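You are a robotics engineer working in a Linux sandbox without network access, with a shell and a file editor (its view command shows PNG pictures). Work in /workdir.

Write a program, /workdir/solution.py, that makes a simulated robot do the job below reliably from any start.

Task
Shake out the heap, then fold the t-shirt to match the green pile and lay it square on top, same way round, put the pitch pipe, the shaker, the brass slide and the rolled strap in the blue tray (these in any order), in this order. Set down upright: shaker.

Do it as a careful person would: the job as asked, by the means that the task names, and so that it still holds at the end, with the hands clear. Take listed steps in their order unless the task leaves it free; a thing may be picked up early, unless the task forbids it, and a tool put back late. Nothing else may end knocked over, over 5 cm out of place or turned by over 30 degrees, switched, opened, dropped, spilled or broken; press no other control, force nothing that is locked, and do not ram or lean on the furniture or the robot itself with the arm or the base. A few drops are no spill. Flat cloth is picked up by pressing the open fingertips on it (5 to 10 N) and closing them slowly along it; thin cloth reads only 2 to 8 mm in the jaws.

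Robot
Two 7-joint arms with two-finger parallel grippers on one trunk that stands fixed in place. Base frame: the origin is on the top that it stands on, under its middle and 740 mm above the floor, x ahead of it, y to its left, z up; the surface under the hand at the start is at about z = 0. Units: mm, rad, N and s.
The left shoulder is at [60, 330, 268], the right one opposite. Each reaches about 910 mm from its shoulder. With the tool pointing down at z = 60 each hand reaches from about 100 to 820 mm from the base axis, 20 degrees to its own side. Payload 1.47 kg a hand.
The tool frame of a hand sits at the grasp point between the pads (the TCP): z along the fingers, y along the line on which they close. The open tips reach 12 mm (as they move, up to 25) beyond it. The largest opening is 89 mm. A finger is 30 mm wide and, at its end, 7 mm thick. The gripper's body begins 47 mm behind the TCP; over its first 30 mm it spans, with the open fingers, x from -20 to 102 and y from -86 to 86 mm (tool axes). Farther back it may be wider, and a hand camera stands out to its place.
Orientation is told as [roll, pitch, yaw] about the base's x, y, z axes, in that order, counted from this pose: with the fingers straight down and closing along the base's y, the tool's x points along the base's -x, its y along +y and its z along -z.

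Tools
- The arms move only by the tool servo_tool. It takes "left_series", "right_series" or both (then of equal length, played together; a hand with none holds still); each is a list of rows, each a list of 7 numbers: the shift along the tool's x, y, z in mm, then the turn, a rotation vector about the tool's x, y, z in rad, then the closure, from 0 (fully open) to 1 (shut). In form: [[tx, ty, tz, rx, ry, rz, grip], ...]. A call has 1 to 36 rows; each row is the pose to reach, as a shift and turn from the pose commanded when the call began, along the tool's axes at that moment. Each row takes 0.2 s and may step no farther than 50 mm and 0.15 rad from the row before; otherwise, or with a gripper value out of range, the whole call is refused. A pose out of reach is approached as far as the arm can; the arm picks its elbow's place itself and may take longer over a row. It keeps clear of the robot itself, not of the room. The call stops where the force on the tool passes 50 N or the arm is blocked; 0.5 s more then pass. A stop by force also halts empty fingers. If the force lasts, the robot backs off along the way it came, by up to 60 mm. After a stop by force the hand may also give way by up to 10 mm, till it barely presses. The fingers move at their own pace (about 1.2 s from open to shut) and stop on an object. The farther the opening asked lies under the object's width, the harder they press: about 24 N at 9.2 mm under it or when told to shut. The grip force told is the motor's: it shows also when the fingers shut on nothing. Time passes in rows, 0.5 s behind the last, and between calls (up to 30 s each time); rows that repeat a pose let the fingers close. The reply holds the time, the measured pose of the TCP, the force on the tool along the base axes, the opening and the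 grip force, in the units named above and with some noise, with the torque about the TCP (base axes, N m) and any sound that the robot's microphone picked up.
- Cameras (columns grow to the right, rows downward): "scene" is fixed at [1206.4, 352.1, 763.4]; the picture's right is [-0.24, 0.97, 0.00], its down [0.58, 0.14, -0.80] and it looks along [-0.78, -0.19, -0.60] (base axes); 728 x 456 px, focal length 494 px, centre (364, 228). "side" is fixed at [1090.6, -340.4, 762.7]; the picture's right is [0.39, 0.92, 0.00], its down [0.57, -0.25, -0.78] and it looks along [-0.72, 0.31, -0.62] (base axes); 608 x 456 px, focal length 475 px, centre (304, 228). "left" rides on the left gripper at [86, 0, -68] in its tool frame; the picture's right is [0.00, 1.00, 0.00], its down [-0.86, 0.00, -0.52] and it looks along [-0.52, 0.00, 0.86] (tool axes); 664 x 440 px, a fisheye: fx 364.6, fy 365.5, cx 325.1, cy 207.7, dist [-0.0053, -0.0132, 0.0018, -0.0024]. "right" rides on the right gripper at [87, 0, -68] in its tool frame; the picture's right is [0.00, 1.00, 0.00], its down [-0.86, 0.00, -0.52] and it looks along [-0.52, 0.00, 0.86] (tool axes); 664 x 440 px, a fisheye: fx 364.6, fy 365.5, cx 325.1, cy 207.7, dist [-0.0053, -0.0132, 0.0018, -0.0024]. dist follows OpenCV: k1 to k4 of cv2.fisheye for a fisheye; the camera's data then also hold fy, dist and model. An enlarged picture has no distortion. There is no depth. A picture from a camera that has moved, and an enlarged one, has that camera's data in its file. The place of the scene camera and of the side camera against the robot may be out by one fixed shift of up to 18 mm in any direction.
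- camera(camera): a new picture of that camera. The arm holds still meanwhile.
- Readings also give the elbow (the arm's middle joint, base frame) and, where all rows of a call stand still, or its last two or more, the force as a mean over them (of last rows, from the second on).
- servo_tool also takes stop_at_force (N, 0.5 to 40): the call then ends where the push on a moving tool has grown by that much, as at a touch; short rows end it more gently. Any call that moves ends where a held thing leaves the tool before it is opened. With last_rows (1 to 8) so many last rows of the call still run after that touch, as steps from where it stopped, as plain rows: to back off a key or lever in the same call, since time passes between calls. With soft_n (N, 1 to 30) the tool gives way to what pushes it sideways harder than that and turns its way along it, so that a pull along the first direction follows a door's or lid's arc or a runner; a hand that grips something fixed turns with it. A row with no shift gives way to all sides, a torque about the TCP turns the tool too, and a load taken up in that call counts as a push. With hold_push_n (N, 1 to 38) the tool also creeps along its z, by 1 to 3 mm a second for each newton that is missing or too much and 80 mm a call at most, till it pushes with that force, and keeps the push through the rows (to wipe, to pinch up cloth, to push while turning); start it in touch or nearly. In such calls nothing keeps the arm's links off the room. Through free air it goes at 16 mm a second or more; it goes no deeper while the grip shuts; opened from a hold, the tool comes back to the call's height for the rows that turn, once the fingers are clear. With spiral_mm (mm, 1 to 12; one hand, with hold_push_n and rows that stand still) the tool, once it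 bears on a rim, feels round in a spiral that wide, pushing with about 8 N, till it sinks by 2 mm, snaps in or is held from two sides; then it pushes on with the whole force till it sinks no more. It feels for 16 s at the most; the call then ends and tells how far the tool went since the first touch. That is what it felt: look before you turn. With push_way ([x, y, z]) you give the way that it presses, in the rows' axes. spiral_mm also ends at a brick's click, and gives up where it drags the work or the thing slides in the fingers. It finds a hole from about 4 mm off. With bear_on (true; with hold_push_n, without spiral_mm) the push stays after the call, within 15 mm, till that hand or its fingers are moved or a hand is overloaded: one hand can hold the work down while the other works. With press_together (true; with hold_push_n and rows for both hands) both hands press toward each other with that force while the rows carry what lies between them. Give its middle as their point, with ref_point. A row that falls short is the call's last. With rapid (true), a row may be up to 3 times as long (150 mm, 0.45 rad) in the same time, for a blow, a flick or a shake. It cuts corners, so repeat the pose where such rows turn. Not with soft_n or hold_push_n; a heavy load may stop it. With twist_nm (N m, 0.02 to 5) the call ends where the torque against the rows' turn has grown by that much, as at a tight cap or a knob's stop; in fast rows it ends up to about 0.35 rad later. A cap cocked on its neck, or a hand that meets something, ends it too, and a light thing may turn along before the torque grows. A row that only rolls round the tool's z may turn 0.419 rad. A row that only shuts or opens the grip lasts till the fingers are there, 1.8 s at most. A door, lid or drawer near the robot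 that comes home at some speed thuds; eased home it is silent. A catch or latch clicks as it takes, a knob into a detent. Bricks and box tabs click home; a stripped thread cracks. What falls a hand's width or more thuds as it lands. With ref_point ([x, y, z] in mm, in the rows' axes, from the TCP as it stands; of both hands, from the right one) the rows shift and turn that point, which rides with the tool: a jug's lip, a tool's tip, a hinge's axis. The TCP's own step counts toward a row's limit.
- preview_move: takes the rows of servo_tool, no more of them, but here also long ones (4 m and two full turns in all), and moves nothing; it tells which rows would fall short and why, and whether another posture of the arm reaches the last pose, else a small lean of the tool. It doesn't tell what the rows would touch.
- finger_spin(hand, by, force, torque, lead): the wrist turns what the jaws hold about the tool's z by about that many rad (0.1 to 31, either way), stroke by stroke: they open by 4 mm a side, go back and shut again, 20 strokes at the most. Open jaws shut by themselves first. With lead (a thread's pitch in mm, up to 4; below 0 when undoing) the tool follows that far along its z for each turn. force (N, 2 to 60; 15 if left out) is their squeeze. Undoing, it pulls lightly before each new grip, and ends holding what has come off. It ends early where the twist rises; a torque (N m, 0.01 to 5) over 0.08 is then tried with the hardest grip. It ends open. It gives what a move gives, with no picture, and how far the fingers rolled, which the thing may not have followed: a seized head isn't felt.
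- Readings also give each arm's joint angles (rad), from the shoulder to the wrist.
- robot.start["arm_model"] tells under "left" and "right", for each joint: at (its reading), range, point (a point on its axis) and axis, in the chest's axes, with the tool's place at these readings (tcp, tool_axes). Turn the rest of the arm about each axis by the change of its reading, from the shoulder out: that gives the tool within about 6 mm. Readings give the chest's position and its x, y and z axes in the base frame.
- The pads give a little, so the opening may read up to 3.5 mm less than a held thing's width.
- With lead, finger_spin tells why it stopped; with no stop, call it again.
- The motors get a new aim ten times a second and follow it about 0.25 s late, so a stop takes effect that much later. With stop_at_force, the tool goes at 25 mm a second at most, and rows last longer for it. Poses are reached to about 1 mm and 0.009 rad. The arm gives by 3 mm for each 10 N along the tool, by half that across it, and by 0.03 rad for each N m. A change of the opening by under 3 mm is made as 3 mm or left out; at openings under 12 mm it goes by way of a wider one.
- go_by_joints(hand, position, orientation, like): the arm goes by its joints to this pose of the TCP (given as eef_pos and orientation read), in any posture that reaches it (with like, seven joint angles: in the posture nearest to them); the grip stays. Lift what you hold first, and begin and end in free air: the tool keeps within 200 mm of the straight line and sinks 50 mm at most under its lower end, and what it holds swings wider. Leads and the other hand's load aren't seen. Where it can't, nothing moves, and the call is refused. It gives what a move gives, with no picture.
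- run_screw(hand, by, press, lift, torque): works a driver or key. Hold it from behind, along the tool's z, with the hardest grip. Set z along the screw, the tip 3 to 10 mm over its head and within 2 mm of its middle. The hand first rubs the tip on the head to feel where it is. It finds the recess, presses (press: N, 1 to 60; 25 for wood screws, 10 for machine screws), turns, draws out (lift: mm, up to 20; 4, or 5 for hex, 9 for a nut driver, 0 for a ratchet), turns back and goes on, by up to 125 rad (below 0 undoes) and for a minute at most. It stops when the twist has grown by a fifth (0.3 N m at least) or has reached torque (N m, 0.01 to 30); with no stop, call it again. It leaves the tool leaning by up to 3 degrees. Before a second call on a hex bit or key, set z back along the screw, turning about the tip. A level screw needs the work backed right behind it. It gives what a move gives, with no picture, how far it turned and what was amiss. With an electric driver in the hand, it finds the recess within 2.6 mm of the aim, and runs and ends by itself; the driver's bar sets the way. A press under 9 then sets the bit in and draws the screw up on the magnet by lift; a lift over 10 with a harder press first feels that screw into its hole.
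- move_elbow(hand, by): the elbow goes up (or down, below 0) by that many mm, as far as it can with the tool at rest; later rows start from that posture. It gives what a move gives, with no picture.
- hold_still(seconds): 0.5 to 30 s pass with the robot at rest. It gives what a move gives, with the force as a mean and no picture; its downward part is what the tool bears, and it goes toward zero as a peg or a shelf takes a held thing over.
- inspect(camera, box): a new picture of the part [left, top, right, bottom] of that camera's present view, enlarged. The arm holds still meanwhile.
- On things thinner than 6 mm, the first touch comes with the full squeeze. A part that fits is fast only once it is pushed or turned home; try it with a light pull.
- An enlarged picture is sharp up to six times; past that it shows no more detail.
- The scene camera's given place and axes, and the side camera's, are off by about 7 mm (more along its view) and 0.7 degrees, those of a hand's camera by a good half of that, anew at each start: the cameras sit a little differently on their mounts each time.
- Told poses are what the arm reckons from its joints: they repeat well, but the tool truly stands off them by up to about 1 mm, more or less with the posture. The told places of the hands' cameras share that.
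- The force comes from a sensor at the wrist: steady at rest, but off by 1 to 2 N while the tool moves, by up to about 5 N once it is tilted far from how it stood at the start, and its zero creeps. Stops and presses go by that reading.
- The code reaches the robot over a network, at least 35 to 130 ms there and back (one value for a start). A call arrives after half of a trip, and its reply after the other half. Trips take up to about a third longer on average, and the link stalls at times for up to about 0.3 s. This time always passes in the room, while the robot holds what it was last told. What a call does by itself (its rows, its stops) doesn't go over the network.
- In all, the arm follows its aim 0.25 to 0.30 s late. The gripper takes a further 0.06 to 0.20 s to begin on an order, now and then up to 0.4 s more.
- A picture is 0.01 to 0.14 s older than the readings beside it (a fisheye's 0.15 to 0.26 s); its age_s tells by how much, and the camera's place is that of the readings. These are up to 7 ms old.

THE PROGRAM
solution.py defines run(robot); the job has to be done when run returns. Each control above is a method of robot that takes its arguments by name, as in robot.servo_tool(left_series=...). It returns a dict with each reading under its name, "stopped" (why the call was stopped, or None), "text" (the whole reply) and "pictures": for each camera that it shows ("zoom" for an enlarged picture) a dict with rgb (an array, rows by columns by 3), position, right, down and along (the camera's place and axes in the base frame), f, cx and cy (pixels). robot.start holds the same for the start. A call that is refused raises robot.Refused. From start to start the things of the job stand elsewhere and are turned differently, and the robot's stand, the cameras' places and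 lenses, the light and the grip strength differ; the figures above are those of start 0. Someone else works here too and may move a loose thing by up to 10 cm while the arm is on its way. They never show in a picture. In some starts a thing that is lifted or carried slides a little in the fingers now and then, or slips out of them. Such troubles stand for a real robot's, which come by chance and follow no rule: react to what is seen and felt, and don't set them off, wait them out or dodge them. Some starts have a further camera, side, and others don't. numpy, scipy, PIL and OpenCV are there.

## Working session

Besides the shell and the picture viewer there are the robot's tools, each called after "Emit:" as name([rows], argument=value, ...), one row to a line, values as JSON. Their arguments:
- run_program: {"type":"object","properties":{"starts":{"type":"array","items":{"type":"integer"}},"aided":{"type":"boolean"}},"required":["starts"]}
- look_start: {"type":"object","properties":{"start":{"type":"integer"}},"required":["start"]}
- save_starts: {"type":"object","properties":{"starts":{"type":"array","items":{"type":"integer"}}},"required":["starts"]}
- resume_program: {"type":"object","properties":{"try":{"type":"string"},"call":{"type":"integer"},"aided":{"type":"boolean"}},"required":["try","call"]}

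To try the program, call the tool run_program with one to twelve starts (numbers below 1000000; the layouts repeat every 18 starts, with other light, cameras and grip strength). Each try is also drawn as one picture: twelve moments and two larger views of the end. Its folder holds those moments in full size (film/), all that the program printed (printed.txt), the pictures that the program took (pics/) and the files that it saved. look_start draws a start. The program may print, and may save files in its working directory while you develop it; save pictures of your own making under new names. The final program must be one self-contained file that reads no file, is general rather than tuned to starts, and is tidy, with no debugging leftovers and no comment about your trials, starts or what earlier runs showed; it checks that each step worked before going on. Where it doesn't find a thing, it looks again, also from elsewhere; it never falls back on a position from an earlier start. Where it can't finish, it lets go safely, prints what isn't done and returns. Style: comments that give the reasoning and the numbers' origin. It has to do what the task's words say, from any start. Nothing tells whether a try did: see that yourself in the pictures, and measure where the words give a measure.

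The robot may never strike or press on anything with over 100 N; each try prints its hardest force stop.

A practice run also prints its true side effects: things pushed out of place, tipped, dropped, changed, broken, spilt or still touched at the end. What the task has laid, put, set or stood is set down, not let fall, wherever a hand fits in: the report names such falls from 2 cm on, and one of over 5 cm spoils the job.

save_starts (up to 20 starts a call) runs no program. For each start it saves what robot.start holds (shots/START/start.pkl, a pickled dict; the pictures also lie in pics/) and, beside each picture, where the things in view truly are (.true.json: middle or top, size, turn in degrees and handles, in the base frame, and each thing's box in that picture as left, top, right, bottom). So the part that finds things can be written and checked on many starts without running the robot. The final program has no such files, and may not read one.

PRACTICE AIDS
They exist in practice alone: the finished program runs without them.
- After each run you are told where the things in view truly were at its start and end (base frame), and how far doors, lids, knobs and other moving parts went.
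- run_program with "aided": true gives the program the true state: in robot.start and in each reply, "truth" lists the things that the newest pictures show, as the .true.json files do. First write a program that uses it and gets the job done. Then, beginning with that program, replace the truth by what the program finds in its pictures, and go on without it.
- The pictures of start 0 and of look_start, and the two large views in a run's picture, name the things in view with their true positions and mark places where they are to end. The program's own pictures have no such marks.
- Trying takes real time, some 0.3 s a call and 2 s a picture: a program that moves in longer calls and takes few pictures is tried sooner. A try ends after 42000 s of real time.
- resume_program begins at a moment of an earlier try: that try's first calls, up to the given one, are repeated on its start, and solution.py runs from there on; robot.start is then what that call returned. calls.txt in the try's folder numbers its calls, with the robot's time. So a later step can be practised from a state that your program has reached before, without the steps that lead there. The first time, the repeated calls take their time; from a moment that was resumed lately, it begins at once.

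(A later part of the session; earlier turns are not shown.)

View /workdir/viz/t1.jpg

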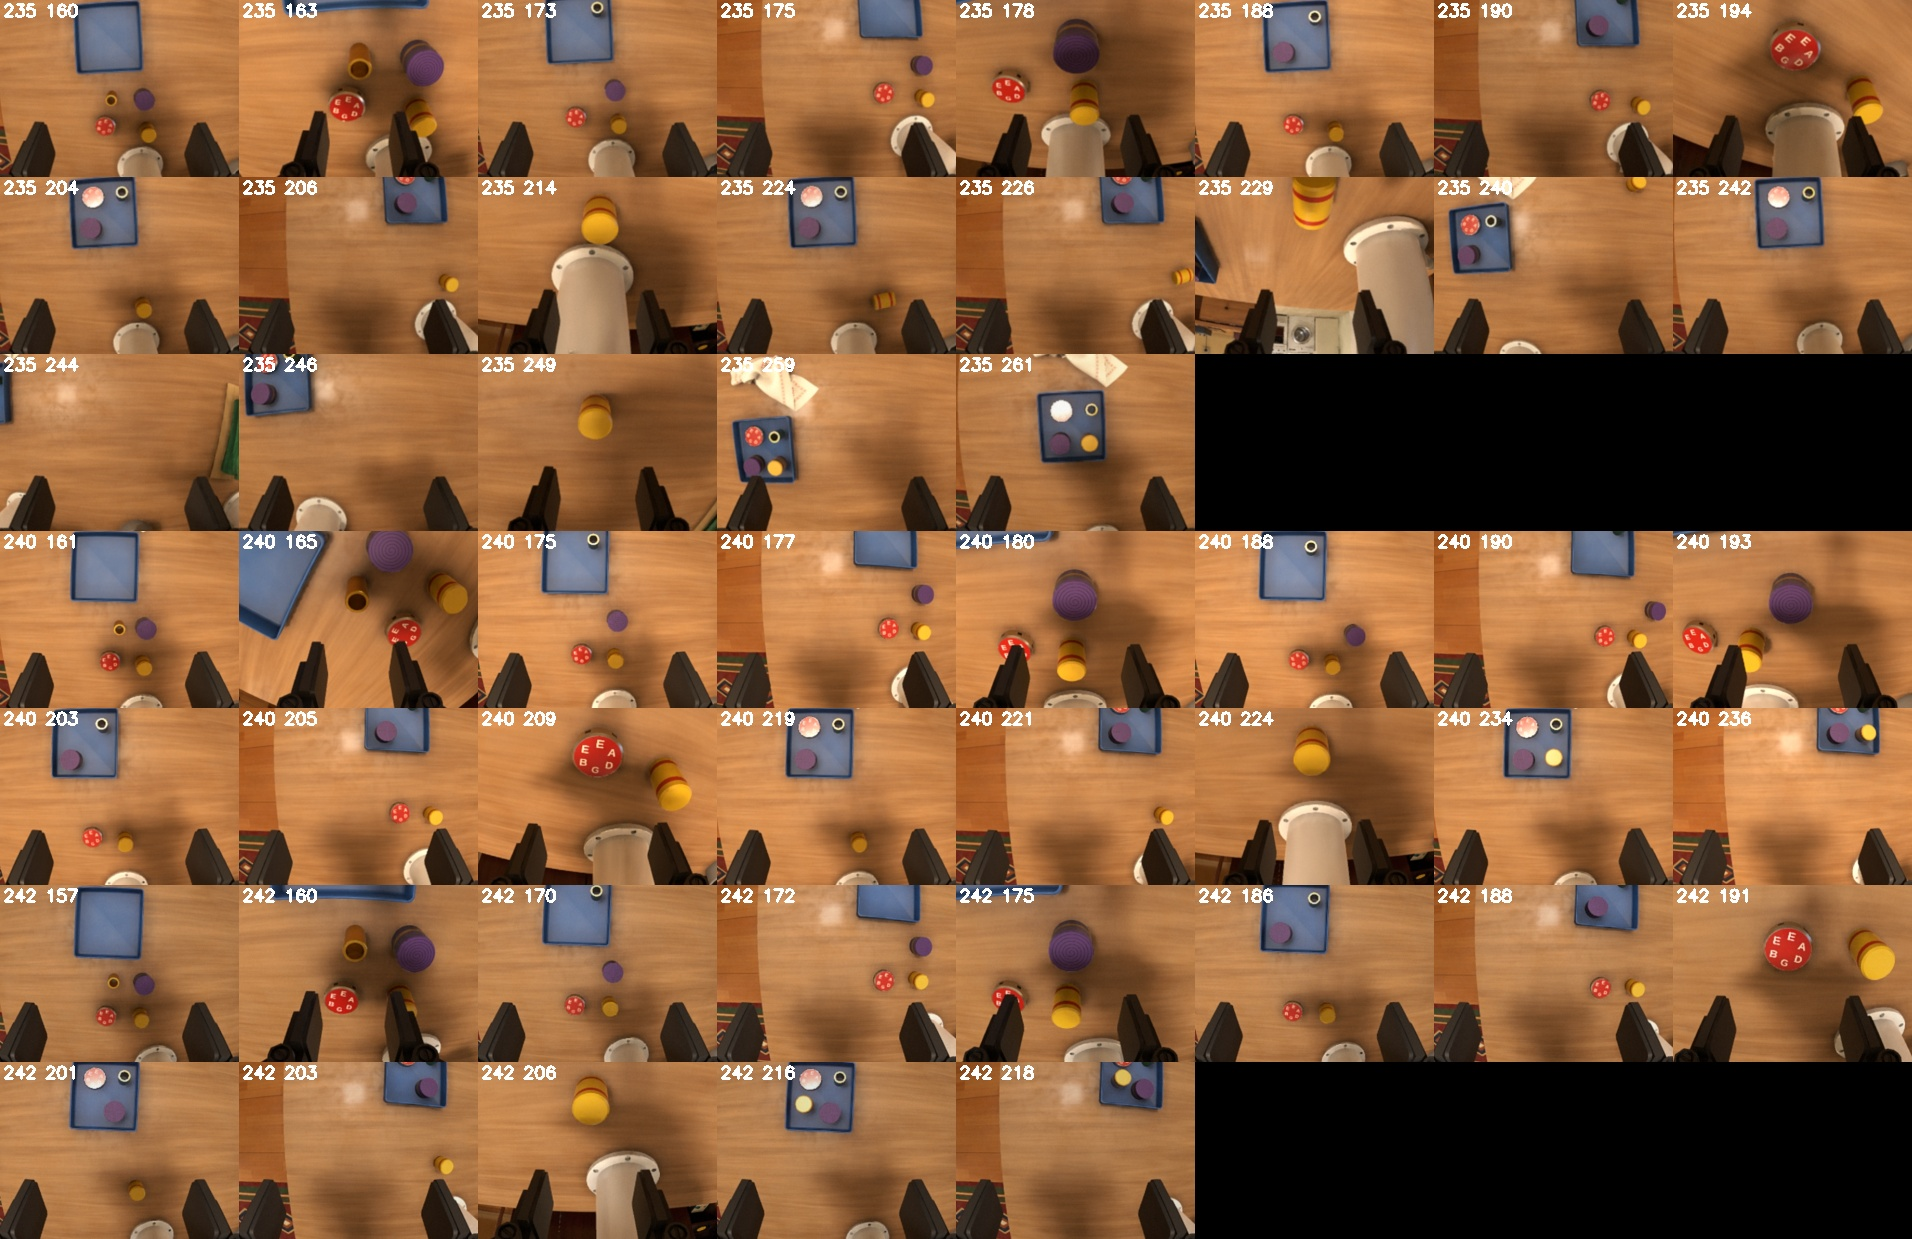

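View /workdir/viz/t2.jpg

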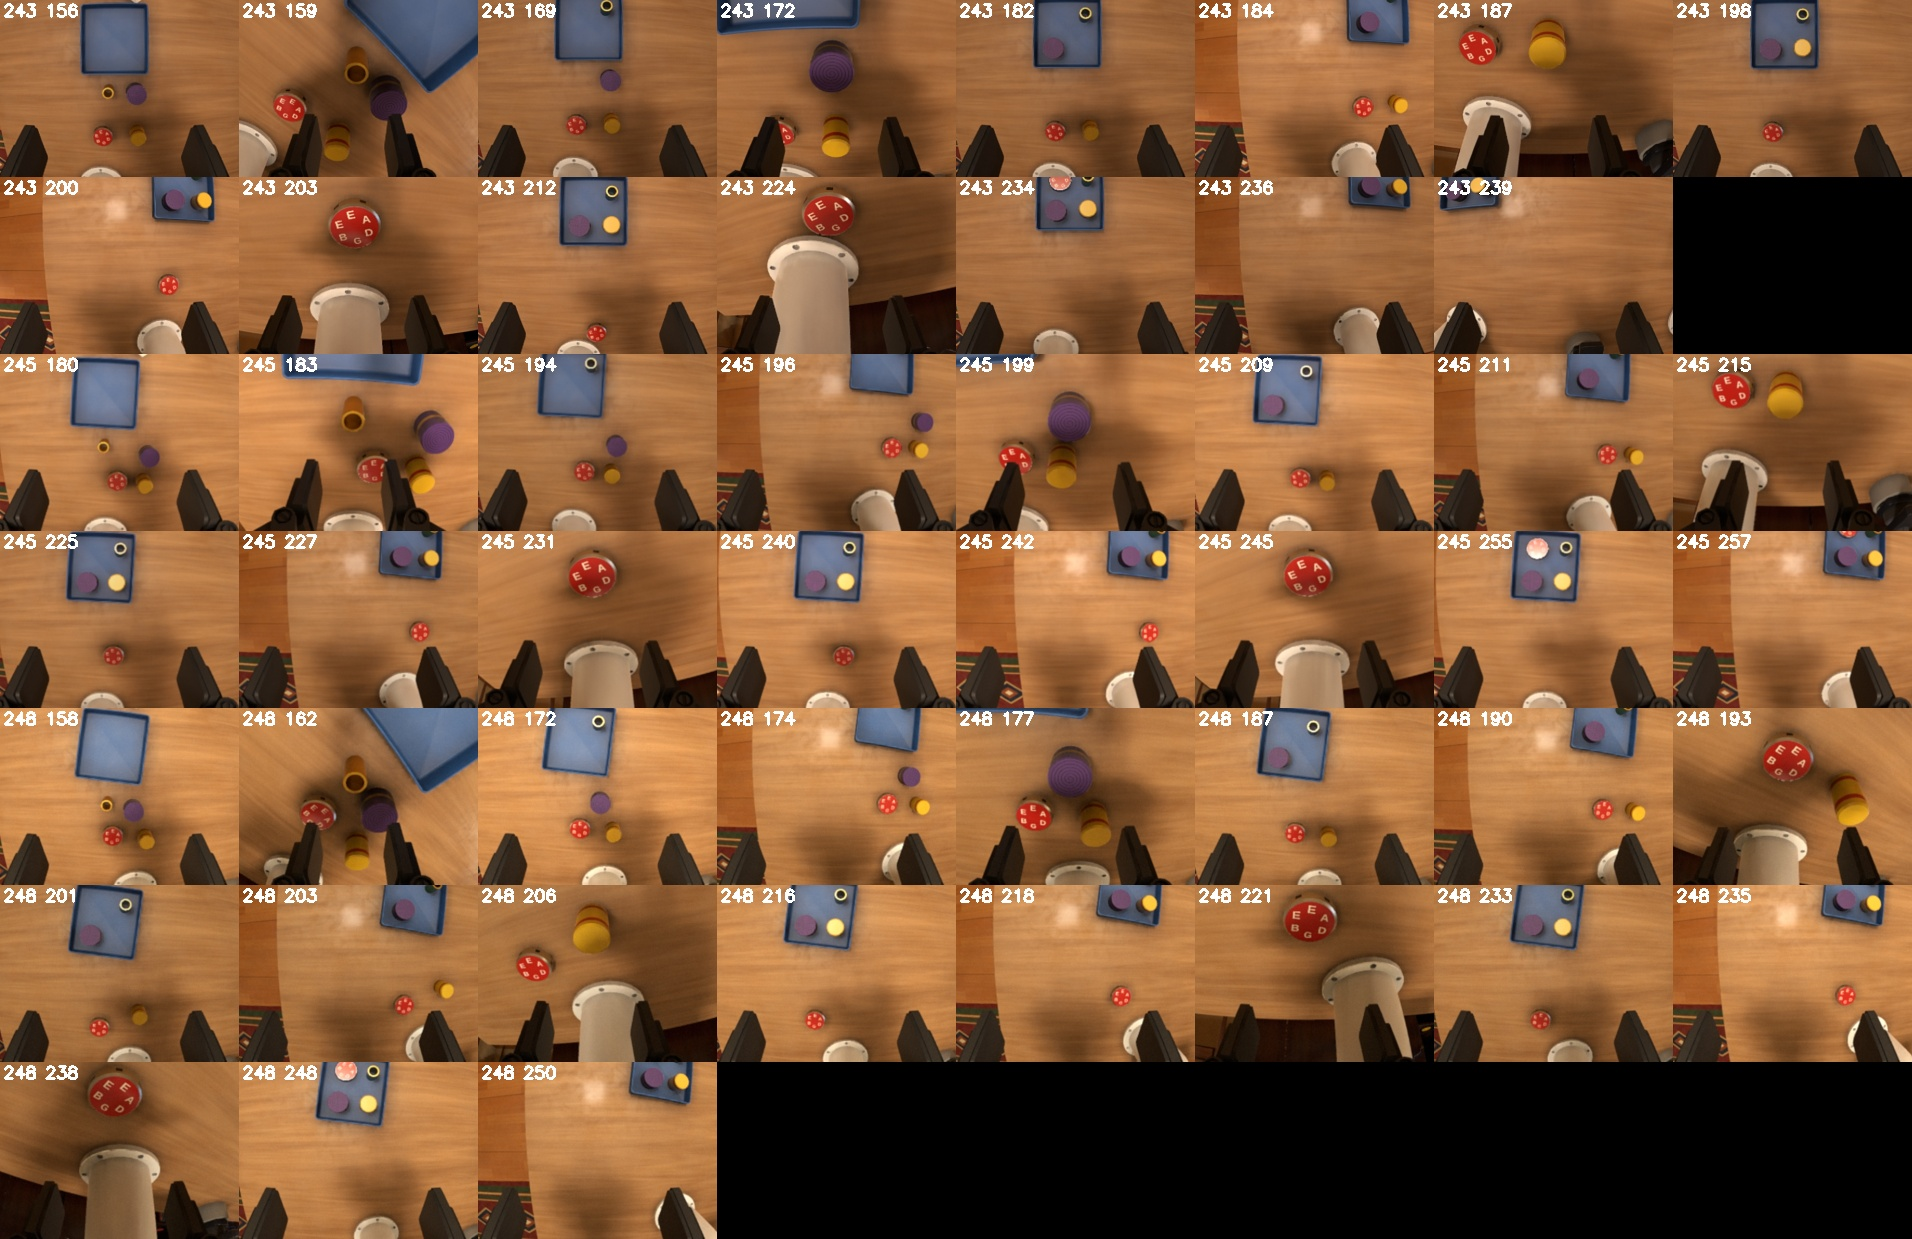

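View /workdir/viz/c1.jpg

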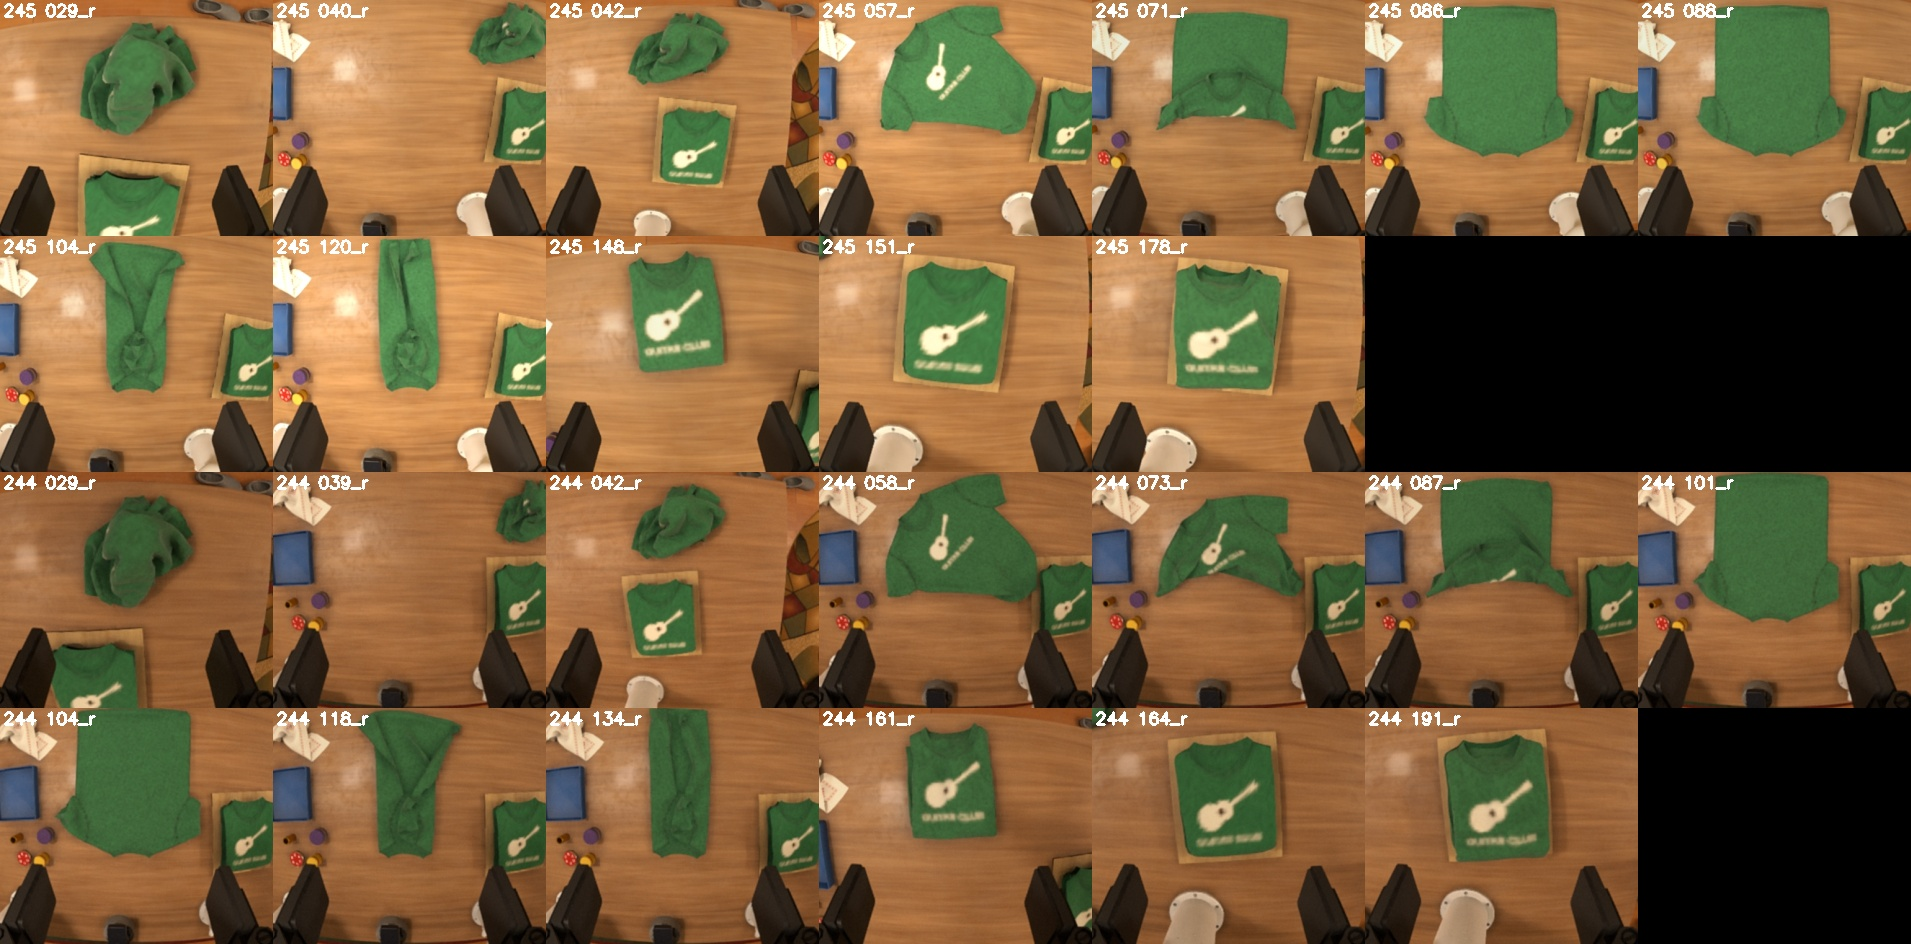

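```bash
cd /workdir && cmp solution.py runs/023_start234/solution.py && echo "same file as tried"; grep -nE "open\(|imwrite|imread|truth|pickle|#D|#F|sketch|log\(\"|start [0-9]|TODO" solution.py; grep -n "print(" solution.py; grep -nE "^(import|from) " solution.py
```

```text
same file as tried
735:            print("Trying again:", trouble)
1152:def footprint(thing):
1174:        radius, height = footprint(thing)
1232:    arms.go({hand: moved(grasp, up=thing.floor + footprint(thing)[1] - grasp[2] + 35)})
1251:    over = max([TRAY_RIM] + [footprint(t)[1] + t.floor for t in rest
1252:                             if distance(route, t.xy).min() < footprint(t)[0] + footprint(thing)[0] + 14]) + HEADROOM
1264:        return min([distance(xy, t.xy) - footprint(t)[0] for t in rest], default=np.inf)
1336:            print("Trying again:", trouble)
1399:        print("Stopped:", trouble)
1400:    print("Not done: " + "; ".join(undone) if undone else "Done.")
11:from collections import namedtuple
12:from itertools import islice, permutations, product
14:import cv2
15:import numpy as np
16:from scipy.optimize import least_squares
17:from scipy.spatial.transform import Rotation
```

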